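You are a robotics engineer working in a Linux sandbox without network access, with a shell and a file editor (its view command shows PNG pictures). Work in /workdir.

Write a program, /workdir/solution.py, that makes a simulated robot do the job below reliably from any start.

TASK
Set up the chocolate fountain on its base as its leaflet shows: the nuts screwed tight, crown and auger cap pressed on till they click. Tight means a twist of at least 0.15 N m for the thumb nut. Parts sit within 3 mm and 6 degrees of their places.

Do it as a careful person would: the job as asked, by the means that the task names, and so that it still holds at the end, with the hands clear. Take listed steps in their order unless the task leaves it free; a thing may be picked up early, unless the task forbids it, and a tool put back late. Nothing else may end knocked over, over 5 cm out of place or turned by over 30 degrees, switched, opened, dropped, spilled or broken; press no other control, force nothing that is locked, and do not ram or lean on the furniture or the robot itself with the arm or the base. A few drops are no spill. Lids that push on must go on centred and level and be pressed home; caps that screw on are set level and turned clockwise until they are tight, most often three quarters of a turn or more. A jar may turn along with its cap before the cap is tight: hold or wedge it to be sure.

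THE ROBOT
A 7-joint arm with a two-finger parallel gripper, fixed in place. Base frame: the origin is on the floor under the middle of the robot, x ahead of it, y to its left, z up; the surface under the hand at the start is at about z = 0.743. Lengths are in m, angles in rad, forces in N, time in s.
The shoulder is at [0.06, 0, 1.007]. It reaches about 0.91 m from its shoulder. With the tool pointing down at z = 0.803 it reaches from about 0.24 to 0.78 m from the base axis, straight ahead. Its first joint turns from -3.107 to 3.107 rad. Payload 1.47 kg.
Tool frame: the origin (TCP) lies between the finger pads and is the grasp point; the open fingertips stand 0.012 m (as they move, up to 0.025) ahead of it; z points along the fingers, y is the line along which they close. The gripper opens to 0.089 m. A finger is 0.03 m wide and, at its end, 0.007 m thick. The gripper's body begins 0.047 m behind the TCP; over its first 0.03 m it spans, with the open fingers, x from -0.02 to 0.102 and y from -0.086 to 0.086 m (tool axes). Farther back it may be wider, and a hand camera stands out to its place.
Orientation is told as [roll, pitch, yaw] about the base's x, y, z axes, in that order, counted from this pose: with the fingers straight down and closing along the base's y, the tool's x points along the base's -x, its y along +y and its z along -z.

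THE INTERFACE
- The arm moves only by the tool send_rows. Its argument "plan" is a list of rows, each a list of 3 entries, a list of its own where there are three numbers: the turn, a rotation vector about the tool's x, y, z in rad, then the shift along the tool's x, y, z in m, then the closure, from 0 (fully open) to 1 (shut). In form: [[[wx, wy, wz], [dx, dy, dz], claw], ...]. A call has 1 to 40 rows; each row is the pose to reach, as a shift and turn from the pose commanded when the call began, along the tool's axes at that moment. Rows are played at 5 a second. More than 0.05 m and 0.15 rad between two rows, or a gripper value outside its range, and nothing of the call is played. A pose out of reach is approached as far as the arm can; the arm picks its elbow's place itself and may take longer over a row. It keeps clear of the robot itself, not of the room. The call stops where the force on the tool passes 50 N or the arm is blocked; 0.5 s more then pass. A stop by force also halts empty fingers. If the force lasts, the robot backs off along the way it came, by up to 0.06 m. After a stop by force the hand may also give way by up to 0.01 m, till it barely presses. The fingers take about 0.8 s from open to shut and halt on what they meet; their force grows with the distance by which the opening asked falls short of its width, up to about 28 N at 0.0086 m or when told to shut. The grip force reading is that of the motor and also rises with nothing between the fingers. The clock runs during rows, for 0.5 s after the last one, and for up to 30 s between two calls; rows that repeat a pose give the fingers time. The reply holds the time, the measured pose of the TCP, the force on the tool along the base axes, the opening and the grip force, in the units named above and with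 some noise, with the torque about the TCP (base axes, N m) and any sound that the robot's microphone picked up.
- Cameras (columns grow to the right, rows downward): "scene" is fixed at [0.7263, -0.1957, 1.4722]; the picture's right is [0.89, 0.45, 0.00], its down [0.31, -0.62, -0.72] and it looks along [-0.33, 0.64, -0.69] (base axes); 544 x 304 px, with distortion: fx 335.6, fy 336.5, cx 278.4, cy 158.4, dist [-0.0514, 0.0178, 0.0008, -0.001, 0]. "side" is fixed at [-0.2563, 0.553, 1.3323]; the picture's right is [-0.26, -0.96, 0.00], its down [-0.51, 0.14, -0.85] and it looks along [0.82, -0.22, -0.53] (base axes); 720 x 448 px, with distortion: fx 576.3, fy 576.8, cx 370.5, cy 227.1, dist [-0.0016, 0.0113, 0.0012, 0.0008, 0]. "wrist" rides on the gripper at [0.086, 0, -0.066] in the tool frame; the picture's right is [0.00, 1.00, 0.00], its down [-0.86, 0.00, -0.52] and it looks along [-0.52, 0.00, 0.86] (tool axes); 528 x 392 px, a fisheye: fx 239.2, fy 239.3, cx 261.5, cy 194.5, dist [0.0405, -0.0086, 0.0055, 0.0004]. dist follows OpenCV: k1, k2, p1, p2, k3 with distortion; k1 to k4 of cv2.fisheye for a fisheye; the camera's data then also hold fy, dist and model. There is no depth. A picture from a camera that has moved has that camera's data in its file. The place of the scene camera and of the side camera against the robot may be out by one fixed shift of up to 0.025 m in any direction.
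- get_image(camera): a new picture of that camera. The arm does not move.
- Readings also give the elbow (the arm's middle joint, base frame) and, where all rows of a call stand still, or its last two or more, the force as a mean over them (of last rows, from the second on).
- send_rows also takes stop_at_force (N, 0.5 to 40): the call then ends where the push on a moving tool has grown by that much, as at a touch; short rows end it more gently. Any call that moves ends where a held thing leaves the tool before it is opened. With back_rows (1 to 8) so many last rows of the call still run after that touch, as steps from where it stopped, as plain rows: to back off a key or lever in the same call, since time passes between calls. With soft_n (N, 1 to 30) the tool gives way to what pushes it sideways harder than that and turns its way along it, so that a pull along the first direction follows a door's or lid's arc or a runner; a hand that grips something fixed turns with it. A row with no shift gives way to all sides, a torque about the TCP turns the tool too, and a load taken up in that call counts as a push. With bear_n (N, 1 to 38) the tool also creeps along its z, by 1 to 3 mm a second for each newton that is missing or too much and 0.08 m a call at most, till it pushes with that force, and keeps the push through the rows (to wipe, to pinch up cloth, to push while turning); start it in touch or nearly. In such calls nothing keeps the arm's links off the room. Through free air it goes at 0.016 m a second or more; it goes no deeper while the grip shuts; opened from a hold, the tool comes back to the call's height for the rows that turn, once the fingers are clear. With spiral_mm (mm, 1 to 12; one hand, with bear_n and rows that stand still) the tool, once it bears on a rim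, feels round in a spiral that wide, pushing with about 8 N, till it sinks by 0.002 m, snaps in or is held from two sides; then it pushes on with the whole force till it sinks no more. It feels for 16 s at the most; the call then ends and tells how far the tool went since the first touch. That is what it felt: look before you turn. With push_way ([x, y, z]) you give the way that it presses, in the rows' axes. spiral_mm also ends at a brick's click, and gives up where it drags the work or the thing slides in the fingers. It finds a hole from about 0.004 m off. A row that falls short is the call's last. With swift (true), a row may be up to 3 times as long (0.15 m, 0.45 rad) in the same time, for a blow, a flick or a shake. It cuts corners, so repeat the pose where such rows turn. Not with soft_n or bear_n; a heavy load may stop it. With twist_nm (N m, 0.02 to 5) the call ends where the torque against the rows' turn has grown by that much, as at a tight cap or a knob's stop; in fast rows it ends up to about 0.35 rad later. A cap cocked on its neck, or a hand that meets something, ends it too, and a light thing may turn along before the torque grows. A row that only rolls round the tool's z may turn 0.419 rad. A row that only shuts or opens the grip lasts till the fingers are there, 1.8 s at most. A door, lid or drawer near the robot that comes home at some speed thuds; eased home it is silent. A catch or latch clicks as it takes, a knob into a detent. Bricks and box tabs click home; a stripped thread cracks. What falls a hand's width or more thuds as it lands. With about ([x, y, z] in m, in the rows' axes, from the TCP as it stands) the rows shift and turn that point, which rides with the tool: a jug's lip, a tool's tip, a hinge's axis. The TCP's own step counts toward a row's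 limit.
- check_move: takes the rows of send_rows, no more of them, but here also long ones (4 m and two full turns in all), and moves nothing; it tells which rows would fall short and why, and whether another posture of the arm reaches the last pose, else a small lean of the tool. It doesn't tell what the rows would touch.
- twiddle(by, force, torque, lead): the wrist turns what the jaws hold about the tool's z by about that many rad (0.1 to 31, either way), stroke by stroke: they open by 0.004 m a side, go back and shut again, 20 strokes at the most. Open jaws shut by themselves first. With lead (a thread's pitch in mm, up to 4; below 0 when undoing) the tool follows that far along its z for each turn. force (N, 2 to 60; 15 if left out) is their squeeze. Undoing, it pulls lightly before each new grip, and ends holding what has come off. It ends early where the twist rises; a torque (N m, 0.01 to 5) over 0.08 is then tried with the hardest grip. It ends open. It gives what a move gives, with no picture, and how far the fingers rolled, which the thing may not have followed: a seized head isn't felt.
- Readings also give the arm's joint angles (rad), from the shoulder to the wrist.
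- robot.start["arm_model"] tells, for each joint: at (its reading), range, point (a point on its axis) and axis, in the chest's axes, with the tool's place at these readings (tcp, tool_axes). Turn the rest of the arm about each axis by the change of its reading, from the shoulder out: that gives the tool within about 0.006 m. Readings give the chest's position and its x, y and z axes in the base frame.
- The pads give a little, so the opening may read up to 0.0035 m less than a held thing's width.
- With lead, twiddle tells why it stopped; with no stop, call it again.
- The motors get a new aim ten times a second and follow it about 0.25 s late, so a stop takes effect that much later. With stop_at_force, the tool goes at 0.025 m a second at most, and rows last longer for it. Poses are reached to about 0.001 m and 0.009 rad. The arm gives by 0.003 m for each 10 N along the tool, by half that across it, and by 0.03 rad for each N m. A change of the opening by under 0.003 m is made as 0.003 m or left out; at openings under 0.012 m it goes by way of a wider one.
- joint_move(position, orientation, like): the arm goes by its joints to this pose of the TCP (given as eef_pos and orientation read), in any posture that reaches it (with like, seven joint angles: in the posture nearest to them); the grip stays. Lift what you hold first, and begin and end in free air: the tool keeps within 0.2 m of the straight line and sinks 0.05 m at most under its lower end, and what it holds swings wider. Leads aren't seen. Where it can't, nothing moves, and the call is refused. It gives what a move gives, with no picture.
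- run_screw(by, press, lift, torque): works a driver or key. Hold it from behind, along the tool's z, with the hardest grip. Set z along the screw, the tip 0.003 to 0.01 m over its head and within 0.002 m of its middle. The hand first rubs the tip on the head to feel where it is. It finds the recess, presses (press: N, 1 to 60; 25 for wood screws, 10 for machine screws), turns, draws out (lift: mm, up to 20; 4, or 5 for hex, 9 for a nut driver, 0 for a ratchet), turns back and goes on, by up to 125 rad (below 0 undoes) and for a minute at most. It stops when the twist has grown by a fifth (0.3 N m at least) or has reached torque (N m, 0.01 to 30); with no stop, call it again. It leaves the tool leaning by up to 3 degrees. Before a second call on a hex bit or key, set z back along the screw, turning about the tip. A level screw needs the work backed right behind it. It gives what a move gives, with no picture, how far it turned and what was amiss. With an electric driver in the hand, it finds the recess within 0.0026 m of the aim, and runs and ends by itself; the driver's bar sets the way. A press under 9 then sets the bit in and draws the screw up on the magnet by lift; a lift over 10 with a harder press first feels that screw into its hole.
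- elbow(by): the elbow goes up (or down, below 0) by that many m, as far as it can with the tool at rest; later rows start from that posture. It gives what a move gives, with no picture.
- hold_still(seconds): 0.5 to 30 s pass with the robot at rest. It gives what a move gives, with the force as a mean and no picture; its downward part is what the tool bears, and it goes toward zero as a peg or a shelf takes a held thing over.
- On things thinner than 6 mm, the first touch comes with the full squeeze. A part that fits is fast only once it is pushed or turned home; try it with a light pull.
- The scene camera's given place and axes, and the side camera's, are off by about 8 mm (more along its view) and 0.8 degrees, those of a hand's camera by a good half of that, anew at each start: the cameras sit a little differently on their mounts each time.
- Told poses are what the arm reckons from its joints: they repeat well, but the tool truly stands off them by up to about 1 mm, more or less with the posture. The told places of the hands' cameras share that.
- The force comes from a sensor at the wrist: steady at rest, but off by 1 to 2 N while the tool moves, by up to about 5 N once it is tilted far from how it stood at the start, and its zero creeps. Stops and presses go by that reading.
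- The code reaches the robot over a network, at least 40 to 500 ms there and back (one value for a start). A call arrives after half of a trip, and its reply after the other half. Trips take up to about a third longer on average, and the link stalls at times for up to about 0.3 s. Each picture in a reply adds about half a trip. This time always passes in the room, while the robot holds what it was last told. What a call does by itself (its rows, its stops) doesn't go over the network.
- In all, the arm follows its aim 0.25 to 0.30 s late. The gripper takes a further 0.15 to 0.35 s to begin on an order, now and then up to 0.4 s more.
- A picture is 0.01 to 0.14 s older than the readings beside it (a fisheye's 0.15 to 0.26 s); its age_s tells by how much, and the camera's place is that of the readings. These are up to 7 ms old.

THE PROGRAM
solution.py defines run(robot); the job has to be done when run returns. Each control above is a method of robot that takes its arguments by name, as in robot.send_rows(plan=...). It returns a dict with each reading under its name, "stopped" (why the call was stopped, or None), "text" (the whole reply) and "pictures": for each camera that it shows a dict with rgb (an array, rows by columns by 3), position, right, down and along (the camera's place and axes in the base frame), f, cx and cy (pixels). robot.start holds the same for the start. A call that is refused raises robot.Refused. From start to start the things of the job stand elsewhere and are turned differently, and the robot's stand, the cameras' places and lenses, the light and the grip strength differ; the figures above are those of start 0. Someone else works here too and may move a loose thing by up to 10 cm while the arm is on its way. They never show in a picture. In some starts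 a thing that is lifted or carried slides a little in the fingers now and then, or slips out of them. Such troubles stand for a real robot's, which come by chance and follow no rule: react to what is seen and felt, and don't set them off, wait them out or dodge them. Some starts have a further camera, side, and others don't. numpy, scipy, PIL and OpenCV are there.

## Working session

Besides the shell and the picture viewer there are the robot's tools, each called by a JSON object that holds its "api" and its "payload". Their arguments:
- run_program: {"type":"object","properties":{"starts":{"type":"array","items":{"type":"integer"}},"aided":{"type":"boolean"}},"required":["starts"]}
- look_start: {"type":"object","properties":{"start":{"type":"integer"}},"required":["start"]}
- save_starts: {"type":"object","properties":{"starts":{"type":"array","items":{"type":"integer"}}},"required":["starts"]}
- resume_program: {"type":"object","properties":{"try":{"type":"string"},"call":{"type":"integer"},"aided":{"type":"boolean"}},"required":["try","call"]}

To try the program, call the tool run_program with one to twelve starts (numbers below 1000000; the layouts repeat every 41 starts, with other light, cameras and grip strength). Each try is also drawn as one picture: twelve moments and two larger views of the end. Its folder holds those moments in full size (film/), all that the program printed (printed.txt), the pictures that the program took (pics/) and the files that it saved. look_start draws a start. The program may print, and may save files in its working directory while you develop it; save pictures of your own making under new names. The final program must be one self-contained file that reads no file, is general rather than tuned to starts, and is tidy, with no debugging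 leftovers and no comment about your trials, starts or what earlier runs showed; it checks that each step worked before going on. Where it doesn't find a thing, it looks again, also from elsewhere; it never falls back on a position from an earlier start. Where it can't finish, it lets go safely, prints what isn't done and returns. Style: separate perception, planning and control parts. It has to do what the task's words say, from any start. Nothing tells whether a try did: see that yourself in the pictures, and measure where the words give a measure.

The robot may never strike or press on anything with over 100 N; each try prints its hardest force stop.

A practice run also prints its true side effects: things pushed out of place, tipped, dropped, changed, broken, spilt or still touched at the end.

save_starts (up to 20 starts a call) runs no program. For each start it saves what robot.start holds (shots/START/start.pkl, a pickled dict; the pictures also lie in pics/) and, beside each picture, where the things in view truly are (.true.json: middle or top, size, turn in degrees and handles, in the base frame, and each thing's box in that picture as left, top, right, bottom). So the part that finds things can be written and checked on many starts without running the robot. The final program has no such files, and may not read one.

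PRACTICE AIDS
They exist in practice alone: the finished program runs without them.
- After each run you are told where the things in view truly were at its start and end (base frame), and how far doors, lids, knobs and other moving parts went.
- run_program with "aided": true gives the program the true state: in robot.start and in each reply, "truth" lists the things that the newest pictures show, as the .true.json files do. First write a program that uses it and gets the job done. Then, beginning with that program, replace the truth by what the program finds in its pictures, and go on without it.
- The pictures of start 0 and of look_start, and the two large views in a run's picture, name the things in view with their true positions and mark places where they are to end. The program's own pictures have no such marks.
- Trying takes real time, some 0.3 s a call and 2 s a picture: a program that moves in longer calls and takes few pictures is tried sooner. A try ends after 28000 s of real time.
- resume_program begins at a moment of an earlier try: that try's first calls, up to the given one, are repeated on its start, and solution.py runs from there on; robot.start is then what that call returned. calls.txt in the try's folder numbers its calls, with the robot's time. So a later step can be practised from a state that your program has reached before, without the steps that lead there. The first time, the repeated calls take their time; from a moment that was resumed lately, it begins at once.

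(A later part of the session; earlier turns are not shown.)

```bash
cd /workdir; cat dev/src/50_arm.py dev/src/60_worker.py
```

```text
# ======================================================================================
# Control
# ======================================================================================


class Arm:
    """Moves the arm. Its `aim` is where the tool would stand if nothing pushed against it."""

    GIVE = 0.3 * MM  # how far to give way for each newton of sideways push

    def __init__(self, robot):
        self.robot = robot
        self.kinematics = Kinematics(robot.start)
        self.clicks = 0
        self.dropped = False
        self._read(robot.start)
        self.aim = self.pose
        self.claw = 0.0

    def _read(self, reply):
        axes = Rotation.from_euler("xyz", reply["orientation"]).as_matrix() @ np.diag([-1.0, 1.0, -1.0])
        self.pose = Pose(reply["eef_pos"], axes)
        self.force = np.array(reply["wrist_force"])
        self.torque = np.array(reply["torque"])
        self.width = reply["gripper_width"]
        self.joints = np.array(reply["joint angles"])
        self.stopped = reply["stopped"]
        self.dropped |= "held thing" in (self.stopped or "")
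        self.clicks += any(sound in reply["text"] for sound in ("snap", "click"))

    def _ask(self, control, **arguments):
        try:
            return control(**arguments)
        except self.robot.Refused as refusal:
            raise Trouble(f"the robot refused ({refusal})") from None

    @staticmethod
    def claw_for(width):
        return float(np.clip(1 - width / FULL_OPENING, 0, 1))

    def play(self, poses, claws=None, **options):
        """Goes through the poses; tells whether it got to their end."""
        claws = claws or [self.claw] * len(poses)
        for first in range(0, len(poses), 40):
            part = list(zip(poses, claws))[first:first + 40]
            steps = [(self.aim.inverse() @ pose, claw) for pose, claw in part]
            plan = [[rotation_vector(step.R).tolist(), step.p.tolist(), claw] for step, claw in steps]
            self._read(self._ask(self.robot.send_rows, plan=plan, **options))
            self.aim, self.claw = part[-1]
            if self.stopped:
                self.aim = self.pose
                return False
        return True

    def move(self, goal, step=0.04, turn=0.12, rest=1, **options):
        return self.play(line(self.aim, goal, step, turn) + [goal] * rest, **options)

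    def reach(self, goal, poses=None):
        """Goes to a pose in free air, and makes up for what the tool then stands off it.

        The joints move in tiny steps, so a small miss is mostly chance and is only partly believed.
        """
        for _ in range(4):
            if not self.play((poses or line(self.aim, goal, 0.02, 0.08)) + [goal] * 2):
                return False
            distance, angle = self.pose.gap(goal)
            close = distance < 1 * MM and angle < 0.45 * DEG
            self.aim, poses = self.aim.toward(self.pose, 0.25 if close else 0.6 if distance < 2 * MM else 1), None
            if close or distance > 0.012:
                break
        return distance < 3 * MM

    def swing(self, goal, joints):
        """Goes by the joints, through free air; tells whether that could be done."""
        angles = Rotation.from_matrix(goal.R @ np.diag([-1.0, 1.0, -1.0])).as_euler("xyz")
        try:
            self._read(self.robot.joint_move(position=goal.p.tolist(), orientation=angles.tolist(),
                                             like=joints.tolist()))
        except self.robot.Refused:
            return False
        self.aim = self.pose
        return not self.stopped

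    def raise_elbow(self):
        """Brings the elbow back up if it has drifted to one side."""
        if abs(np.sin(self.joints[1]) * np.sin(self.joints[2])) > 0.25:
            with contextlib.suppress(self.robot.Refused):
                self._read(self.robot.elbow(by=0.2))

    def advance(self, shift, force=4.0, step=3 * MM):
        """Goes straight on, but stops at a touch; tells whether it touched."""
        start, way = self.aim, unit(shift)
        if self.move(start.shifted(shift), step, rest=2, stop_at_force=force):
            return False
        self.aim = start.shifted((self.pose.p - start.p) @ way * way)
        return True

    def press(self, limit, done):
        """Touches what is under the fingertips and pushes it down, ever harder, until done().

        Tells whether it got that far before the push reached its limit.
        """
        unloaded = self.force
        if not self.advance(-0.02 * UP, step=2 * MM):
            return False
        aims, finished = [self.aim], done()
        while not finished and self.force[2] - unloaded[2] < limit and len(aims) < 40:
            aims.append(self.aim.shifted(self.GIVE * level(self.force - unloaded) - 1.5 * MM * UP))
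            stopped = not self.play([aims[-1]] * 2)
            finished = done()
            if stopped:
                aims = [self.aim]
                break
        self.play(aims[::-2] + line(aims[0], aims[0].shifted(8 * MM * UP), 4 * MM))
        return finished

    def give_way(self, unloaded):
        """Takes a lasting sideways push as a sign that the aim is off, so that the next move eases it."""
        self.aim = self.aim.shifted(-0.3 * self.GIVE * level(self.force - unloaded))

    def turn_to_stop(self, point, angle, twist):
        """Turns slowly about the vertical through a point; tells whether something stopped it."""
        poses = [self.aim.turned(part * UP, point) for part in np.linspace(0, angle, int(abs(angle) / (2.3 * DEG)) + 2)]
        return not self.play(poses[1:] + poses[-1:], twist_nm=twist)

    def twist_about(self, point):
        """The torque on the tool about the vertical through a point."""
        return (self.torque + np.cross(self.pose.p - point, self.force))[2]

    def open(self, width):
        """Asks for an opening; 0 is the hardest grip."""
        return self.play([self.aim], [self.claw_for(width)])

    def rest(self, seconds=0.5):
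        self._read(self._ask(self.robot.hold_still, seconds=seconds))

    def picture(self, camera="wrist"):
        return self._ask(self.robot.get_image, camera=camera)["pictures"][camera]


SURVEY_ROUNDS = [
    ([(-0.2, -0.09), (0, -0.09), (0.2, -0.09), (0.2, 0.1), (0, 0.1), (-0.2, 0.1)], 8 * DEG),
    ([(-0.3, 0), (-0.1, -0.15), (-0.1, 0.12), (0.1, 0.12), (0.1, -0.15), (0.3, 0)], 22 * DEG),
]
SEARCH = np.r_[np.zeros((1, 3)), 1.1 * MM * direction(DEG * np.array([0, 120, 240, 60, 180, 300])),
               2 * MM * direction(DEG * np.array([30, 150, 270, 90, 210, 330]))]


class Worker:
    """The robot's skills: to travel, look, pick up, put down and press, always checking by eye."""

    def __init__(self, robot):
        self.arm = Arm(robot)
        self.scene = Scene()
        self.planner = Planner(self.arm.kinematics, self.scene)
        self.mount = CAMERA_MOUNT
        self.calibrated = False
        self.held = None
        self.in_hand = None  # the held part's pose in the tool frame

    # -- moving

    def held_pose(self):
        return self.arm.pose @ self.in_hand

    def travel(self, goal, width=None):
        """Goes to a pose by a free way. Empty fingers take the given opening on the way."""
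        arm = self.arm
        if not self.held and abs(arm.joints[2]) > 1.5:
            self.untangle()
        if width is not None:
            arm.claw = arm.claw_for(width)
        for _ in range(3):
            arm.raise_elbow()
            if self.held:
                self.held.pose = self.held_pose()
            poses = self.planner.route(arm.aim, arm.joints, goal, max(arm.width, width or 0), self.held)
            if arm.reach(goal, poses):
                return arm.raise_elbow()
            self.check_load()
            self.untangle()
        raise Trouble(f"the arm does not get there: {arm.stopped}")

    def check_load(self):
        if self.held and (self.arm.dropped or self.arm.width < EMPTY):
            self.arm.dropped = False
            raise Trouble(f"the {self.held.shape.name} left the fingers")

    def untangle(self, turn=0.0):
        """Rises into free air and takes a plain posture there, turned aside if so asked."""
        arm = self.arm
        self.rise(max(0.02, TABLE_Z + 0.38 - arm.pose.p[2]))
        goal, joints = self.planner.resting_pose(arm.pose, turn)
        for elbow in (0, 0.7, -0.7):
            if arm.swing(goal, joints + [0, 0, elbow, 0, 0, 0, 0]):
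                return

    def rise(self, height):
        self.arm.move(self.arm.aim.shifted(height * UP), 0.015)

    # -- looking

    def look(self):
        self.arm.rest()
        if self.held:
            self.held.pose = self.held_pose()
        return View(self.arm.picture(), self.arm.pose, self.arm.width, self.mount)

    def look_at(self, point, distance, slant, heading=None, ignore=()):
        self.travel(self.planner.viewpoint(point, distance, slant, heading, ignore), None if self.held else FULL_OPENING)
        return self.look()

    def look_round(self, point, distance, slant, turns, ignore=()):
        """Views of a point from several sides, as far as the hand gets there."""
        for turn in turns:
            try:
                yield self.look_at(point, distance, slant, self.arm.kinematics.outward(point) + turn, ignore)
            except Trouble:
                self.check_load()

    def in_the_way(self, *things):
        """All that may hide the given things."""
        return self.scene.others(*things) + ([self.held] if self.held and self.held not in things else [])

    def find_mat(self):
        """Finds the mat in the first pictures, else in further ones with the arm elsewhere."""
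        pictures = list(self.arm.robot.start["pictures"].values())
        for turn in (0.0, 0.6, -1.2):
            if turn:
                self.untangle(turn)
                pictures += [self.arm.picture(camera) for camera in ("scene", "wrist")]
            mat = find_mat([Picture(data) for data in pictures])
            if mat:
                away = mat.R[:, 1] @ (mat.p - self.arm.kinematics.shoulder) > 0
                return mat if away else mat @ upright([0, 0, 0], np.pi)
        raise Trouble("the mat with the parts is not in sight")

    def survey(self, wanted):
        """Finds the base and the wanted loose parts anew, with further views while some are missing."""
        scene, views = self.scene, []
        scene.mat, scene.loose = scene.mat or self.find_mat(), []
        scene.beware_of(wanted)
        for spots, slant in SURVEY_ROUNDS:
            for spot in spots:
                with contextlib.suppress(Trouble):
                    views.append(self.look_at(scene.mat @ [*spot, 0], 0.32, slant))
            if len(views) < 2:
                continue
            if not self.calibrated:
                self.mount = calibrate(views, CAMERA_MOUNT, [4 * MM, 4 * MM, 10 * MM] + [0.012] * 3)[0]
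                scene.mat_colour = colour_of_mat(scene.mat, views)
            if not self.find_fountain(views):
                continue
            if not self.calibrated:
                self.mount = calibrate(views, self.mount, [1 * MM] * 3 + [0.007] * 3, [scene.base])[0]
                self.calibrated = True
            scene.loose = detect(wanted, views, scene.top_view(views), scene.built)
            fallen = [shape for shape in scene.missing(wanted) if shape in SMALL]
            scene.loose += detect(fallen, views, scene.bowl_view(views), scene.built[1:], [scene.base])
            if not scene.missing(wanted):
                break
        if not scene.built:
            raise Trouble("the base is not to be found")
        scene.beware_of(scene.missing(wanted))

    def find_fountain(self, views):
        """Looks for the base, with all that is on it, where it was and anywhere else."""
        scene = self.scene
        found = detect([BASE], views, scene.top_view(views), [])
        if not scene.built:
            scene.built = found
            return bool(found)
        before, results = scene.base.pose, []
        for place in [before.p] + [base.pose.p for base in found]:
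            carry(scene.built, before.shifted(level(place - before.p)))
            share = fit_fountain(scene.built, nearest_views(views, place), self.in_the_way(*scene.built), 6 * MM, 55 * DEG)
            results.append((share, scene.base.pose))
        share, pose = max(results, key=lambda result: result[0])
        carry(scene.built, pose if share > 0.3 else before)
        return share > 0.3

    def refind_fountain(self):
        views = []
        for view in self.look_round(self.scene.base.pose.p, 0.33, 22 * DEG, DEG * np.array([-45, 45, 0, 90, -90]),
                                    self.scene.built):
            views.append(view)
            if len(views) > 1 and self.find_fountain(views):
                return
        raise Trouble("the base is not to be found")

    def check_fountain(self, views, ignore=()):
        """Fits the fountain to fresh views, so that it is known as the hand now stands."""
        scene = self.scene
        before = scene.base.pose
        others = [thing for thing in self.in_the_way(*scene.built) if thing not in ignore]
        if fit_fountain(scene.built, views, others) < 0.2:
            carry(scene.built, before)
            return False
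        return True

    def check_held(self):
        """Takes a picture and fits the held part in it."""
        view = self.look()
        self.check_load()
        if fit_held(self.held, view) < 0.2 or not GRIPS[self.held.shape].holds(self.arm.width):
            raise Trouble(f"the {self.held.shape.name} is not seen square between the fingers")
        self.in_hand = view.tool.inverse() @ self.held.pose
        return view

    # -- handling

    def pick(self, thing, seat):
        """Looks twice on the way down to a loose part, grips it and lifts it a little."""
        arm, scene, grip = self.arm, self.scene, GRIPS[thing.shape]
        tool, views = self.planner.grasp(thing, seat), []
        for height in (grip.lift + 0.03, 0.025):
            self.travel(tool.shifted(height * UP), grip.opening)
            views.append(self.look())
            if not refit(thing, views, scene.others(thing), scene.mat_colour):
                raise Trouble(f"the {thing.shape.name} is no longer where it was")
            tool = self.planner.grasp(thing, seat, near=tool)
        self.travel(tool.shifted(0.025 * UP))
        if arm.advance(tool.p - arm.pose.p, step=5 * MM) and arm.pose.p[2] > tool.p[2] + 2 * MM:
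            raise Trouble(f"the fingers met something on their way to the {thing.shape.name}")
        unloaded = arm.force
        if not arm.open(grip.squeeze) or norm(arm.force - unloaded) > 12 or not grip.holds(arm.width):
            arm.open(grip.opening)
            raise Trouble(f"the fingers did not close well on the {thing.shape.name}")
        scene.loose.remove(thing)
        self.held, self.in_hand = thing, grip.centred(arm.pose.inverse() @ thing.pose)
        arm.dropped = False
        if not arm.move(arm.aim.shifted(grip.lift * UP), 0.008):
            raise Trouble(f"the {thing.shape.name} did not come up: {arm.stopped}")
        self.check_held()

    def hover(self, pose):
        """Brings the held part to a pose close by."""
        if not self.arm.reach(pose @ self.in_hand.inverse()):
            raise Trouble(f"the {self.held.shape.name} cannot be held over its place")

    def aim_at(self, seat, height):
        """Sets the held part that high over its seat, as both are seen in one picture."""
        for _ in range(3):
            self.hover(seat.pose.shifted(height * UP))
            before, view = self.in_hand, self.check_held()
            if np.greater(before.gap(self.in_hand), (10 * MM, 10 * DEG)).any():
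                raise Trouble(f"the {self.held.shape.name} has slid in the fingers")
            if not self.check_fountain([view]):
                raise Trouble("the fountain is not seen where it was")
            distance, angle = self.held.pose.gap(seat.pose.shifted(height * UP))
            if distance < 1.5 * MM and angle < 2 * DEG:
                break
        self.hover(seat.pose.shifted(height * UP))

    def bring(self, seat):
        """Carries the held part over its seat and aims it at each stop on the way down."""
        self.travel(seat.pose.shifted(seat.heights[0] * UP) @ self.in_hand.inverse())
        for height in seat.heights:
            self.lower_to(seat, height)
            self.aim_at(seat, height)

    def height_over(self, seat):
        return self.held_pose().p[2] - seat.pose.p[2]

    def lower_to(self, seat, height, slack=2 * MM, turns=(0.0,)):
        """Lowers the held part. Where it catches too high, it tries other turns and places."""
        if self.height_over(seat) < height + 1 * MM:
            return
        for offset, turn in itertools.product(SEARCH, turns):
            if offset.any() or turn:
                self.rise(3 * MM)
                self.hover((seat.pose @ upright(offset, turn)).shifted(self.height_over(seat) * UP))
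            self.arm.advance((height - self.height_over(seat)) * UP)
            self.check_load()
            if self.height_over(seat) < height + slack:
                return seat.turn(turn)
        raise Trouble(f"the {self.held.shape.name} does not go down")

    def release(self, rise=0.03):
        """Lets go of the held part and draws the hand up."""
        thing = self.held
        thing.pose, self.held = self.held_pose(), None
        self.scene.loose.append(thing)
        self.arm.open(GRIPS[thing.shape].release)
        if rise:
            self.rise(rise)
        return thing

    def lift_clear(self):
        """Draws the held part up off the fountain."""
        pose, base = self.held_pose(), self.scene.base.pose
        on_axis = norm(level(pose.p - base.p)) < 0.02 and len(self.scene.built) > 1
        self.rise(max(base.p[2] + (PIN_TOP + 8 if on_axis else 35) * MM - pose.p[2], 0.01))

    def put_down(self):
        """Stands the held part on a free spot of the mat."""
        tool = self.planner.parking(self.held, self.in_hand)
        self.travel(tool.shifted(0.02 * UP))
        self.arm.advance(-0.035 * UP, step=2 * MM)
        self.release(GRIPS[self.held.shape].lift)

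    def press(self, point, width, limit, done):
        """Presses on a point from above with the fingertips."""
        self.travel(self.planner.fingertips_over(point, width), width)
        return self.arm.press(limit, done)

    def fingertip_height(self):
        tool = self.arm.pose
        return (tool @ [0, 0, tip_reach(self.arm.width)])[2] - 14 * MM * abs(tool.R[2, 0])

    def sits(self, thing, seat):
        """Looks whether a part sits on its seat, from where the hand is and then from elsewhere."""
        views, top = [], seat.pose @ (thing.shape.top * UP)
        further = self.look_round(top, 0.2, 55 * DEG, (-50 * DEG, 50 * DEG), [thing] if thing.shape is NUT else self.scene.things)
        for view in itertools.chain([self.look()], further):
            views.append(view)
            self.check_fountain([view], [thing])
            if fit_seated(thing, seat.pose, views, self.in_the_way(thing)) > 0.25 and seat.holds(thing):
                return True
        return False
```

```bash
cd /workdir; cat dev/src/70_job.py dev/tail.py
```

```text
# ======================================================================================
# The job
# ======================================================================================

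LEAFLET = [SEAL, AUGER, TOWER, NUT, NUT, NUT, SCREEN, *TIERS, CROWN, CAP]
TIER_HEIGHTS = [36.3, 65.5, 93.3, 119.5]  # mm over the bowl's floor
MOST_SETBACKS = 10
THREAD_PITCH = 1 * MM
TIGHT = 0.17  # N m, a little over what the task asks for
LEAST_STROKE = 38 * DEG


class NutDriver:
    """Turns a nut on a stud clockwise with the fingers, stroke by stroke."""

    def __init__(self, arm, nut, stud, stroke):
        self.arm, self.nut, self.stud = arm, nut, stud
        self.first, self.last = stroke
        self.height = np.clip(nut.pose.p[2] - stud.p[2], 0, 6.5 * MM)
        self.grip = GRIPS[NUT]

    def tool(self, heading, sunk=0.0):
        return self.stud @ upright(max(self.height - sunk, 0) * UP, heading) @ next(self.grip.variants())

    @property
    def heading(self):
        return wrap(heading_of(self.stud.R.T @ self.arm.aim.R[:, 1]) + np.pi / 2)

    def arc(self, end, step):
        """Tool poses from the present heading to another; clockwise, they follow the thread."""
        start = self.heading
        return [self.tool(heading, max(start - heading, 0) / (2 * np.pi) * THREAD_PITCH)
                for heading in np.linspace(start, end, int(abs(end - start) / step) + 2)[1:]]

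    def go_back(self, shut):
        """Lets go of the nut, goes back to the start of the stroke, and may take it anew."""
        arm, opened = self.arm, self.arm.claw_for(self.grip.release)
        poses = [arm.aim] + self.arc(self.first, 20 * DEG) + [self.tool(self.first)] * 3
        if not arm.play(poses, [opened] * (len(poses) - 1) + [1.0 if shut else opened], swift=True):
            raise Trouble(f"the hand was stopped at a thumb nut: {arm.stopped}")
        if shut and not self.grip.holds(arm.width):
            raise Trouble("the thumb nut is not on its stud")

    def drive(self):
        arm, unloaded, turned = self.arm, self.arm.force, 0.0
        due = 2 * np.pi * (self.height / THREAD_PITCH + 1.5)
        while turned < due + 4 * np.pi:
            self.go_back(shut=True)
            arm.give_way(unloaded)
            poses = self.arc(self.last, 8 * DEG)
            free = arm.play(poses + poses[-1:], twist_nm=0.2)
            if free:
                arm.give_way(unloaded)
            angle = max(self.first - self.heading, 0)
            turned += max(angle, 20 * DEG)
            self.height = max(self.height - angle / (2 * np.pi) * THREAD_PITCH, 0)
            self.nut.pose = self.stud.shifted(self.height * UP)
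            if (not free or turned > due) and self.tighten():
                arm.open(self.grip.release)
                arm.play(self.arc((self.first + self.last) / 2, 7 * DEG))
                return
        raise Trouble("a thumb nut does not get tight")

    def tighten(self):
        """Turns on in small steps and measures the twist; tells whether the nut bore enough."""
        arm = self.arm
        self.go_back(shut=False)
        arm.rest(1.0)
        unloaded, twists = arm.twist_about(self.stud.p), []
        arm.open(0)
        for pose in self.arc(max(self.last, self.first - 36 * DEG), 3 * DEG):
            arm.play([pose] * 3)
            twists.append(arm.twist_about(self.stud.p) - unloaded)
            if sum(twists[-3:]) / 3 > 1.35 * TIGHT or arm.stopped:
                break
        return sum(sorted(twists)[-3:]) / 3 >= TIGHT


class Job(Worker):
    """The leaflet's steps: each part is fetched, put on its seat, made fast and checked."""

    def __init__(self, robot):
        super().__init__(robot)
        self.left = list(LEAFLET)
        self.open_studs = list(STUD_HEADINGS)
        self.home = None  # where the base stood before it was turned
        self.seat = None  # of the part in work
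        self.placed = None  # that part, once it has been let go on its seat
        self.clicks = 0  # how many had been heard before it was put on

    def run(self):
        setbacks = 0
        while self.left:
            try:
                if setbacks:
                    self.recover(afresh=setbacks % 2 == 0)
                self.fit_next()
                setbacks = 0
            except Trouble as trouble:
                setbacks += 1
                if setbacks > MOST_SETBACKS:
                    raise
                print(f"Once more: {trouble}.")

    def fit_next(self):
        shape, scene = self.left[0], self.scene
        if not self.placed and not self.held and not scene.find(shape):
            self.survey(self.left)
            self.placed = self.seat and self.fallen_onto(self.seat)
        if not self.placed:
            self.seat = self.seat_for(shape)
            if not self.held:
                self.fetch(self.seat)
            self.put_on(self.seat)
        thing, seat = self.placed, self.seat
        self.make_fast(thing, seat)
        if not self.sits(thing, seat):
            raise Trouble(f"the {shape.name} does not sit right")
        thing.pose, self.placed, self.seat = seat.pose, None, None
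        scene.loose.remove(thing)
        scene.built.append(thing)
        self.left.pop(0)
        if shape is NUT:
            self.open_studs.remove(seat.stud)

    # -- after a setback

    def recover(self, afresh):
        """Gets the hand free and looks again. With `afresh`, the part is taken anew."""
        scene = self.scene
        if self.held and self.arm.width > EMPTY:
            self.lift_clear()
            seen = self.still_holds()
            self.refind_fountain()
            if afresh or not seen:
                self.put_down()
            if not seen:
                scene.loose = []
            return
        self.held = None
        self.arm.open(self.arm.width + 6 * MM)
        self.rise(0.06)
        if self.placed:
            self.refind_fountain()
            if self.sits(self.placed, self.seat) or self.seat.is_under(self.placed):
                if afresh and self.placed.shape is not NUT and not self.seat.holds(self.placed):
                    self.placed = None
                return
        self.placed, scene.loose = None, []

    def fallen_onto(self, seat):
        """The part for a seat, if it has ended up there after all."""
        scene = self.scene
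        if seat.shape in scene.missing(self.left):
            thing = Thing(seat.shape, seat.pose)
            scene.loose.append(thing)
            if not self.sits(thing, seat) and not seat.is_under(thing):
                scene.loose.remove(thing)
        return next((thing for thing in scene.find(seat.shape) if seat.is_under(thing) and not thing.toppled), None)

    def withdraw(self):
        """Sets down what the hand still holds, and takes the hand clear."""
        if self.held:
            with contextlib.suppress(Trouble):
                self.lift_clear()
                self.put_down()
        if self.held:
            self.arm.advance(-0.4 * UP)
        self.arm.open(self.arm.width + 6 * MM)
        self.rise(0.08)

    def still_holds(self):
        try:
            self.check_held()
        except Trouble:
            return False
        return True

    # -- putting a part on

    def seat_for(self, shape):
        base = self.scene.base
        if shape is SEAL:
            return Seat(base, shape, 0, [30], slack=13)
        if shape is AUGER:
            return Seat(base, shape, 10, [30], slack=3, leeway=42 * DEG)
        if shape is TOWER:
            return Seat(base, shape, -0.5, [PIN_TOP + 8, 25], period=shape.period)
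        if shape is NUT:
            return self.nut_seat(self.reachable_stud())
        if shape is SCREEN:
            self.turn_base_back()
            return Seat(base, shape, 0, [PIN_TOP + 14, 30])
        if shape in TIERS:
            return Seat(base, shape, TIER_HEIGHTS[TIERS.index(shape)], [PIN_TOP + 8])
        return Seat(base, shape, 149 if shape is CROWN else 157.3, [PIN_TOP + 6], slack=4)

    def fetch(self, seat):
        """Takes the part for a seat. One that has toppled is first stood up."""
        for _ in range(4):
            things = self.scene.find(seat.shape)
            if not things:
                raise Trouble(f"the {seat.shape.name} is not to be found")
            self.pick(things[0], None if seat.shape is NUT else seat)
            if norm(level(self.held.pose.p - seat.base.pose.p)) < BASE.radius:
                self.lift_clear()
            if not self.held.toppled:
                return
            self.put_down()
            self.survey(self.left)
        raise Trouble(f"the {seat.shape.name} cannot be stood up")

    def put_on(self, seat):
        """Lowers the held part onto its seat and lets go."""
        self.clicks = self.arm.clicks
        if seat.shape is NUT:
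            return self.start_nut(seat)
        seat.turn(self.planner.turn_for(seat, self.in_hand, self.held))
        self.bring(seat)
        if seat.shape is AUGER:
            self.feel_square(seat)
        self.lower_to(seat, -2 * MM, seat.slack + 2 * MM, DEG * np.array([0, 2, -2] if seat.shape is TOWER else [0]))
        self.placed = self.release()

    def feel_square(self, seat):
        """Turns the auger till it sinks onto the shaft's square, and on to the middle of its play."""
        arm, axis = self.arm, seat.pose.p
        self.lower_to(seat, 3 * MM, 10 * MM)
        arm.move(arm.aim.shifted(-2.5 * MM * UP))
        for angle in (-48 * DEG, 100 * DEG):
            if arm.turn_to_stop(axis, angle, 0.12):
                break
        first = arm.pose
        if not arm.turn_to_stop(axis, -np.sign(angle) * 35 * DEG, 0.12):
            raise Trouble("the auger does not take the shaft")
        arm.move(arm.aim.toward(first, 0.5), turn=3 * DEG)
        seat.turn(wrap(self.held_pose().yaw - seat.pose.yaw))

    def make_fast(self, thing, seat):
        if thing.shape is SEAL:
            self.press_seal(seat)
        elif thing.shape is NUT:
            self.screw_down(thing, seat)
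        elif thing.shape is CROWN:
            self.click_on(thing, seat, 16 * MM, 10 * MM)
        elif thing.shape is CAP:
            self.click_on(thing, seat, CAP.top + 2 * MM, 3 * MM)

    def press_seal(self, seat):
        top = seat.pose @ (SEAL.top * UP)
        self.press(top + 11 * MM * UP, 12.5 * MM, 38, lambda: self.fingertip_height() < top[2] + 0.2 * MM)
        self.rise(0.03)
        self.arm.open(0.04)

    def click_on(self, thing, seat, height, width):
        """Presses a part down, with the fingertips that high on it and that far apart, till it clicks."""
        if self.arm.clicks > self.clicks:
            return
        self.check_fountain([self.look()], [thing])
        thing.pose = seat.pose
        self.press(seat.pose @ (height * UP), width, 42, lambda: self.arm.clicks > self.clicks)
        self.rise(0.025)
        self.arm.open(0.07)
        if self.arm.clicks == self.clicks:
            raise Trouble(f"the {thing.shape.name} did not click")

    # -- the nuts

    def nut_seat(self, stud):
        return Seat(self.scene.base, NUT, 4, [23], stud=stud)

    def stroke_at(self, pose):
        first, last = self.planner.stroke(pose)
        return first - last

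    def start_nut(self, seat):
        """Sets the held nut on its stud and turns it a little, so that the thread takes."""
        arm = self.arm
        first, last = self.planner.stroke(seat.pose)
        seat.turn((first + last) / 2 - heading_of(self.in_hand.inverse().R[:, 1]) - np.pi / 2)
        self.bring(seat)
        self.lower_to(seat, 4 * MM, 4.5 * MM)
        arm.turn_to_stop(seat.pose.p, (last - first) / 2, 0.2)
        self.placed = self.release(rise=0)

    def screw_down(self, nut, seat):
        stud = self.nut_seat(seat.stud).pose.shifted(level(nut.pose.p - seat.pose.p))
        if self.stroke_at(stud) < 12 * DEG:
            raise Trouble("the hand has no room to turn a thumb nut")
        driver = NutDriver(self.arm, nut, stud, self.planner.stroke(stud))
        middle = driver.tool((driver.first + driver.last) / 2)
        if self.arm.pose.p[2] > middle.p[2] + 0.01:
            self.travel(middle.shifted(0.025 * UP), driver.grip.release)
            if self.arm.advance(-0.025 * UP):
                raise Trouble("the fingers met something on their way to a thumb nut")
        driver.drive()
        self.rise(0.025)

    def reachable_stud(self):
        """A stud without a nut at which the hand has room to turn. The base is turned if need be."""
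        for _ in range(4):
            stud = max(self.open_studs, key=lambda stud: self.stroke_at(self.nut_seat(stud).pose))
            pose, base = self.nut_seat(stud).pose, self.scene.base.pose
            if self.stroke_at(pose) >= LEAST_STROKE:
                return stud
            self.home = self.home or base
            place = self.home.p - 0.025 * direction(self.arm.kinematics.outward(base.p))
            for angle in sorted(np.arange(-100, 101, 10) * DEG, key=abs):
                if self.stroke_at(pose.turned(angle * UP, base.p).shifted(place - base.p)) > 1.4 * LEAST_STROKE:
                    self.turn_base(angle, place)
                    break
        raise Trouble("a stud is out of reach")

    def turn_base(self, angle, place):
        """Pinches the bowl's rim and draws the base round; it lags a little behind the fingers."""
        arm = self.arm
        if self.held:
            self.put_down()
        (before, *tools, after), end = self.planner.rim_path(angle + 3.5 * DEG * np.sign(angle), place)
        self.travel(before, RIM_OPENING)
        if arm.advance(tools[0].p - before.p, 5, 5 * MM):
            arm.move(before)
            raise Trouble("the fingers met something at the bowl's rim")
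        arm.open(0)
        if arm.width > EMPTY:
            arm.play([pose for a, b in itertools.pairwise(tools) for pose in line(a, b, 5 * MM, 2.5 * DEG)] + tools[-1:])
            carry(self.scene.built, end)
        arm.open(RIM_OPENING)
        arm.move(arm.aim.shifted(-0.04 * arm.aim.axis), 0.01)
        self.refind_fountain()

    def turn_base_back(self):
        for _ in range(3):
            if self.home:
                angle = wrap(self.home.yaw - self.scene.base.pose.yaw)
                if abs(angle) > 15 * DEG or norm(self.home.p - self.scene.base.pose.p) > 0.03:
                    self.turn_base(angle, self.home.p)
        self.home = None


def run(robot):
    job = Job(robot)
    try:
        job.run()
    except Trouble as trouble:
        print(f"Stopped: {trouble}. Not done: {', '.join(shape.name for shape in job.left)}.")
    with contextlib.suppress(Trouble):
        job.withdraw()


# ---------------------------------------------------------------- development only
import pickle, time, traceback, functools
_L=open('log.txt','w'); _S={'n':0,'t':0,'views':[],'truth':{},'depth':0,'job':None}
np.set_printoptions(suppress=True,linewidth=250,precision=1)
def _log(*a): print(f"{_S['n']:4d} {_S['t']:6.1f}",' '*_S['depth'],*a,file=_L,flush=True)
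class _Robot:
    def __init__(s,r): s.r=r; s.start=r.start; s.Refused=r.Refused
    def __getattr__(s,name):
        def call(**k):
            _S['n']+=1
            try: rep=getattr(s.r,name)(**k)
            except s.r.Refused as e: _log('REFUSED',name,e); raise
            _S['t']=rep.get('time_s',_S['t'])
            if name!='get_image':
                extra=[l for l in rep['text'].split('\n') if l.startswith(('heard','stopped'))]
                _log('.',name[:4],len(k.get('plan',())),{a:b for a,b in k.items() if a in('stop_at_force','twist_nm')} or '',np.array(rep['eef_pos'])*1e3,'F',np.array(rep['wrist_force']),'T%.2f'%rep['torque'][2],'h%.1f'%(rep['orientation'][2]/DEG),'w %.1f g %.0f'%(rep['gripper_width']*1e3,rep['grip_force']),'q',np.array(rep['joint angles']),'e%.2f'%rep['elbow'][2],*[e[:90] for e in extra])
            else: _S['truth']=rep.get('truth')
            return rep
        return call
def _fmt(x):
    if isinstance(x,Thing): return f"<{x.shape.name} {x.pose.p*1e3} t{x.pose.tilt/DEG:.1f}"+(f" y{x.pose.yaw/DEG:.1f}" if x.shape.period else '')+f" s{getattr(x,'share',0):.2f}>"
    if isinstance(x,Seat): return f"seat{x.pose.p*1e3}"
    if isinstance(x,Shape): return x.name
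    if isinstance(x,Pose): return f"P{x.p*1e3}h{(heading_of(x.R[:,1])+np.pi/2)/DEG:.0f}/{np.arccos(min(1,abs(x.R[2,2])))/DEG:.0f}"
    if isinstance(x,View): return f"v{x.index}"
    if isinstance(x,(list,tuple)): return '['+' '.join(map(_fmt,x[:15]))+']' if x and not isinstance(x[0],Pose) else '[..]'
    if isinstance(x,(float,np.floating)): return f"{x:.4f}"
    if isinstance(x,np.ndarray): return str(np.round(x,4).tolist())
    return '' if callable(x) else str(x)
def _wrap(cls,name,after=None):
    f=getattr(cls,name)
    @functools.wraps(f)
    def g(s,*a,**k):
        _log('>',name,*map(_fmt,a)); _S['depth']+=1; t=time.process_time()
        try: r=f(s,*a,**k)
        except Trouble as e:
            if not getattr(e,'told',0): _log('TROUBLE',name,e); e.told=1
            raise
        finally: _S['depth']-=1
        _log('<',name,_fmt(r) if r is not None else '',after(s,*a) if after else '',f'cpu{time.process_time()-t:.0f}')
        return r
    setattr(cls,name,g)
_look=Worker.look
def _look2(s):
    v=_look(s); v.index=len(_S['views']); _S['views'].append(1)
    names={id(x):k for k,x in globals().items() if isinstance(x,Shape)}
    things=[(t.shape.name,t.pose.p,t.pose.R,'built' if t in s.scene.built else 'held' if t is s.held else 'loose') for t in s.scene.things+([s.held] if s.held else [])]
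    pickle.dump(dict(rgb=v.rgb,focus=v.focus,centre=v.centre,bend=v.bend,tool=(v.tool.p,v.tool.R),width=v.width,mount=(s.mount.p,s.mount.R),things=things,truth=_S['truth'],call=_S['n'],mat=(s.scene.mat.p,s.scene.mat.R),mat_colour=s.scene.mat_colour),open(f'v{v.index:03d}.pkl','wb'))
    _log('view',v.index); return v
Worker.look=_look2
def _wrapf(name,after):
    f=globals()[name]
    def g(*a,**k):
        pre=after(*a); r=f(*a,**k); _log('=',name,pre,'->',after(*a),_fmt(r)); return r
    globals()[name]=g
for _n in('refit','fit_held','fit_seated'): _wrapf(_n,lambda t,*a:_fmt(t))
_wrapf('fit_fountain',lambda b,*a:_fmt(b[0]))
_wrap(Worker,'survey',lambda s,*a:_fmt(s.scene.things)+' mount '+str(np.r_[(CAMERA_MOUNT.inverse()@s.mount).p,rotation_vector((CAMERA_MOUNT.inverse()@s.mount).R)]*1e3))
_wrap(Worker,'lower_to',lambda s,seat,*a:'h %.1f'%(s.height_over(seat)*1e3))
_wrap(NutDriver,'tighten',lambda s,*a:'h%.1f '%(s.height*1e3)+str(np.round(np.array(_S['tw'][1:])-_S['tw'][0],2).tolist()+(_S['tw'].clear() or [])))
_S['tw']=[]; _ta=Arm.twist_about
def _ta2(s,p): r=_ta(s,p); _S['tw'].append(r); return r
Arm.twist_about=_ta2
for _n in('put_down','travel','untangle','pick','bring','release','press','sits','refind_fountain','lift_clear'): _wrap(Worker,_n)
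for _n in [n for n in vars(Job) if n.startswith(('turn_base','screw_down','recover','feel_','click_on','fallen_','withdraw'))]: _wrap(Job,_n)
_wrap(Job,'fit_next',lambda s:'DONE '+str(13-len(s.left)))
_run=run
def run(robot):
    try: _run(_Robot(robot))
    except Exception: _log(traceback.format_exc()); print(traceback.format_exc()[-200:])
    print('time',_S['t'],'calls',_S['n'],'views',len(_S['views']))
```

```bash
cd /workdir; python dev/t40.py crown 2>&1 | head -50; cat dev/t41.py | head -30; cat dev/t19.py | head -80
```

```text
026_start0 h270/0 click F 17 lat 1.7 dz 0.0 0.0 -0.6 -0.6 -0.6 -0.6 -0.7 -0.8 -0.9 -1.7 end -1.7 [([0.965, 0.987], 0, [0.0, 0.0])]
026_start1 h40/5 click F 16 lat 2.8 dz 0.0 -0.1 -0.1 -0.3 -1.0 -1.0 -1.1 -1.2 -1.3 -1.4 end -1.4 [([0.965, 0.987], 0, [0.0, 0.0])]
026_start2 h130/0 click F 18 lat 1.9 dz 0.0 0.0 0.0 -0.4 -0.5 -0.8 -0.8 -0.8 -0.9 -1.0 -1.8 end -1.8 [([0.965, 0.987], 0, [1.0, 0.0])]
026_start3 h230/0 click F 23 lat 2.1 dz 0.0 -0.3 -0.4 -0.4 -0.4 -0.5 -0.5 -0.6 -0.7 -1.5 end -1.5 [([0.965, 0.987], 0, [0.0, 0.0])]
026_start4 h130/0 click F 17 lat 3.4 dz 0.0 -0.2 -0.2 -0.2 -0.2 -0.4 -1.2 end -1.2 [([0.965, 0.987], 0, [0.0, 0.0])]
026_start5 h50/0 click F 19 lat 2.4 dz 0.0 0.0 -0.1 -0.2 -0.2 -0.2 -0.3 -0.3 -0.4 -0.2 -0.9 end -0.9 [([0.965, 0.987], 0, [1.0, 0.0])]
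026_start7 h-80/0 click F 24 lat 2.4 dz 0.0 -0.2 -0.3 -0.6 -0.7 -0.8 -1.0 -1.0 -1.1 -2.0 end -2.0 [([0.965, 0.987], 0, [0.0, 1.0])]
026_start8 h130/0 click F 18 lat 2.3 dz 0.0 -0.2 -0.2 -0.4 -0.7 -0.8 -1.8 end -1.8 [([0.965, 0.987], 0, [0.0, 0.0])]
027_start10 h30/10 click F 32 lat 2.2 dz 0.0 -0.3 -1.2 -1.2 -1.2 -1.1 -1.1 -1.0 end -1.0 [([0.965, 0.987], 0, [0.0, 0.0])]
027_start11 h30/5 click F 21 lat 1.3 dz 0.0 0.0 0.0 -0.1 -0.1 -0.4 -0.9 -1.3 -1.3 -1.3 -1.3 -1.3 -1.3 end -1.3 [([0.965, 0.987], 0, [0.0, 1.0])]
027_start13 h50/0 click F 15 lat 2.9 dz 0.0 0.0 0.0 -0.1 -0.1 -0.2 -0.3 -0.4 -1.2 end -1.2 [([0.965, 0.987], 0, [0.0, 0.0])]
027_start14 h40/5 NONE  F 40 lat 1.8 dz 0.0 -0.1 -0.2 -1.1 -1.2 -1.2 -1.1 -1.1 -1.1 end -0.9 [([0.965, 0.987], 0, [0.0, 0.0])]
027_start14 h40/5 NONE  F 41 lat 3.8 dz 0.0 -0.3 -0.5 -1.3 -1.3 -1.3 -1.2 -1.2 -1.2 end -1.3 [([0.965, 0.987], 0, [0.0, 0.0])]
027_start14 h40/5 NONE  F 42 lat 3.4 dz 0.0 -0.9 -1.0 -2.0 -2.0 -1.9 -1.9 -1.9 -2.1 end -2.1 [([0.965, 0.987], 0, [0.0, 0.0])]
027_start14 h40/5 NONE  F 43 lat 2.6 dz 0.0 -0.1 -0.4 -1.1 -1.0 -1.0 -1.0 -1.4 -1.4 end -1.4 [([0.965, 0.987], 0, [0.0, 0.0])]
027_start16 h30/5 click F 19 lat 2.0 dz 0.0 -0.1 -0.1 -0.1 -0.4 -1.0 -1.1 -1.1 -1.1 -1.1 -1.1 -1.1 end -1.1 [([0.965, 0.987], 0, [0.0, 0.0])]
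027_start20 h120/0 click F 21 lat 1.1 dz 0.0 -0.3 -0.4 -0.5 -0.6 -0.9 -1.0 -1.3 -1.4 -1.5 -1.6 -2.3 end -2.3 [([0.965, 0.987], 0, [0.0, 0.0])]
027_start21 h110/0 click F 30 lat 3.9 dz 0.0 -0.7 -0.7 -0.8 -0.8 -0.9 -1.3 -1.4 end -2.0 [([0.965, 0.987], 0, [0.0, 0.0])]
027_start24 h40/5 NONE  F 40 lat 3.6 dz 0.0 -0.2 -0.4 -0.5 -0.8 -0.8 -0.8 -0.9 -0.8 end -0.8 [([0.965, 0.987], 0, [0.0, 0.0])]
027_start24 h40/5 NONE  F 40 lat 3.6 dz 0.0 -0.1 -0.2 -0.9 -1.1 -0.9 -0.9 -0.9 -0.8 end -0.8 [([0.965, 0.987], 0, [0.0, 0.0])]
027_start24 h40/5 click F 42 lat 3.1 dz 0.0 -0.1 -0.4 -0.5 -0.8 -0.8 -0.8 -0.9 -0.9 end 7.7 [([0.965, 0.987], 0, [0.0, 0.0])]
027_start7 h-80/0 click F 25 lat 2.1 dz 0.0 -0.2 -0.2 -0.4 -0.5 -0.6 -0.7 -0.8 -0.8 -0.8 -0.9 -1.0 -1.9 end -1.9 [([0.965, 0.987], 0, [0.0, 0.0])]
027_start9 h0/0 click F 28 lat 4.0 dz 0.0 -0.1 -0.4 -0.6 -0.6 -0.7 -0.9 -1.9 end -1.9 [([0.965, 0.987], 0, [0.0, 1.0])]
exec(open('/workdir/dev/lib.py').read())
s=pickle.load(open('/workdir/shots/14/start.pkl','rb')); K=Kinematics(s); print(K.limits[3],K.shoulder)
K._awkwardness=lambda j:0*j[:,0]
for z in (1.0,1.015,1.03,1.045):
  for lean in (0,2,5):
    rs=np.arange(.60,.72,.01); P=[Pose(K.shoulder*[1,1,0]+[r,0,z],attitude(0,lean*DEG)) for r in rs]; j,c=K.inverse(P)
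    print(z,lean,' '.join('%.2f:%.2f'%(r,q[3]) for r,q,cc in zip(rs,j,c) if np.isfinite(cc)))
R=[]
for n in range(30):
    s=pickle.load(open(f'/workdir/shots/{n}/start.pkl','rb')); K=Kinematics(s); b=[t for t in start_truth(n) if t.shape is BASE][0]; R.append('%d:%.3f'%(n,norm(level(b.pose.p-K.shoulder))))
print(*R)
# offline: is there a plan for every part in every known layout?
exec(open('/workdir/dev/lib.py').read())
for n in map(int,sys.argv[1:]):
    s=pickle.load(open(f'/workdir/shots/{n}/start.pkl','rb')); K=Kinematics(s); T=start_truth(n)
    U=[]
    for t in T:
        if not any(norm(t.pose.p-u.pose.p)<0.005 for u in U): U.append(t)
    mat=find_mat([Picture(p) for p in s['pictures'].values()])
    if mat.R[:,1]@(mat.p-K.shoulder)<0: mat=mat@upright([0,0,0],np.pi)
    sc=Scene(); sc.mat=mat; sc.unknown=0; sc.built=[t for t in U if t.shape is BASE]; sc.loose=[t for t in U if t.shape is not BASE]; P=Planner(K,sc); b=sc.base
    seats=[Seat(b,SEAL,0,[30]),Seat(b,AUGER,10,[30],leeway=42*DEG),Seat(b,TOWER,0,[180,25],period=120*DEG)]+[Seat(b,NUT,4,[23],stud=a) for a in STUD_HEADINGS[[1,2,0]]]+[Seat(b,SCREEN,0,[186,30])]+[Seat(b,t,TIER_HEIGHTS[k],[180]) for k,t in enumerate(TIERS)]+[Seat(b,CROWN,149,[178]),Seat(b,CAP,157,[178])]
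    out=[]; t0=time.time()
    for seat in seats:
        th=(sc.find(seat.shape) or [None])[0]; nm=seat.shape.name[:5]
        if th is None: out.append(nm+' ?'); sc.built.append(Thing(seat.shape,seat.pose)); continue
        try:
            tool=P.grasp(th,None if seat.shape is NUT else seat); o=f'{nm} {np.arccos(min(1,-tool.R[2,2]))/DEG:.0f}'
            if seat.shape is NUT:
                f,l=P.stroke(seat.pose); o+=f' s{(f-l)/DEG:.0f}'
                if f-l<LEAST_STROKE:
                    home=b.pose; place=home.p-0.025*direction(K.outward(home.p))
                    for it in range(4):
                        for angle in sorted(np.arange(-100,101,10)*DEG,key=abs):
                            f,l=P.stroke(seat.pose.turned(angle*UP,b.pose.p).shifted(place-b.pose.p))
                            if f-l>1.4*LEAST_STROKE: break
                        arc,end=P.rim_path(angle+3.5*DEG*np.sign(angle),place); o+=f' turn{angle/DEG:.0f}/{wrap(end.yaw-b.pose.yaw)/DEG:.0f} miss{norm(end.p-place)*1e3:.0f} az{wrap(heading_of(arc[0].p-b.pose.p)-K.outward(b.pose.p))/DEG:.0f}'
                        carry(sc.built,end); f,l=P.stroke(seat.pose); o+=f' s{(f-l)/DEG:.0f}'
                        if f-l>LEAST_STROKE: break
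                    for it in range(3):
                        angle=wrap(home.yaw-b.pose.yaw)
                        if abs(angle)>15*DEG or norm(home.p-b.pose.p)>0.03:
                            arc,end=P.rim_path(angle,home.p); o+=f' back{angle/DEG:.0f}/{wrap(end.yaw-b.pose.yaw)/DEG:.0f} miss{norm(end.p-home.p)*1e3:.0f}'; carry(sc.built,end)
            else: P.turn_for(seat,tool.inverse()@th.pose,th)
            if seat.shape in (SEAL,CROWN,CAP): o+=f' p{np.arccos(-P.fingertips_over(seat.pose.p+.025*UP,.01).R[2,2])/DEG:.0f}'
            out.append(o)
        except Trouble as e: out.append(f'{nm} FAIL({e})')
        sc.loose.remove(th); th.pose=seat.pose; sc.built.append(th)
    print(n,f'{time.time()-t0:.0f}s',' | '.join(o for o in out if 'thumb' in o or 'FAIL' in o or '?' in o),flush=True)
```

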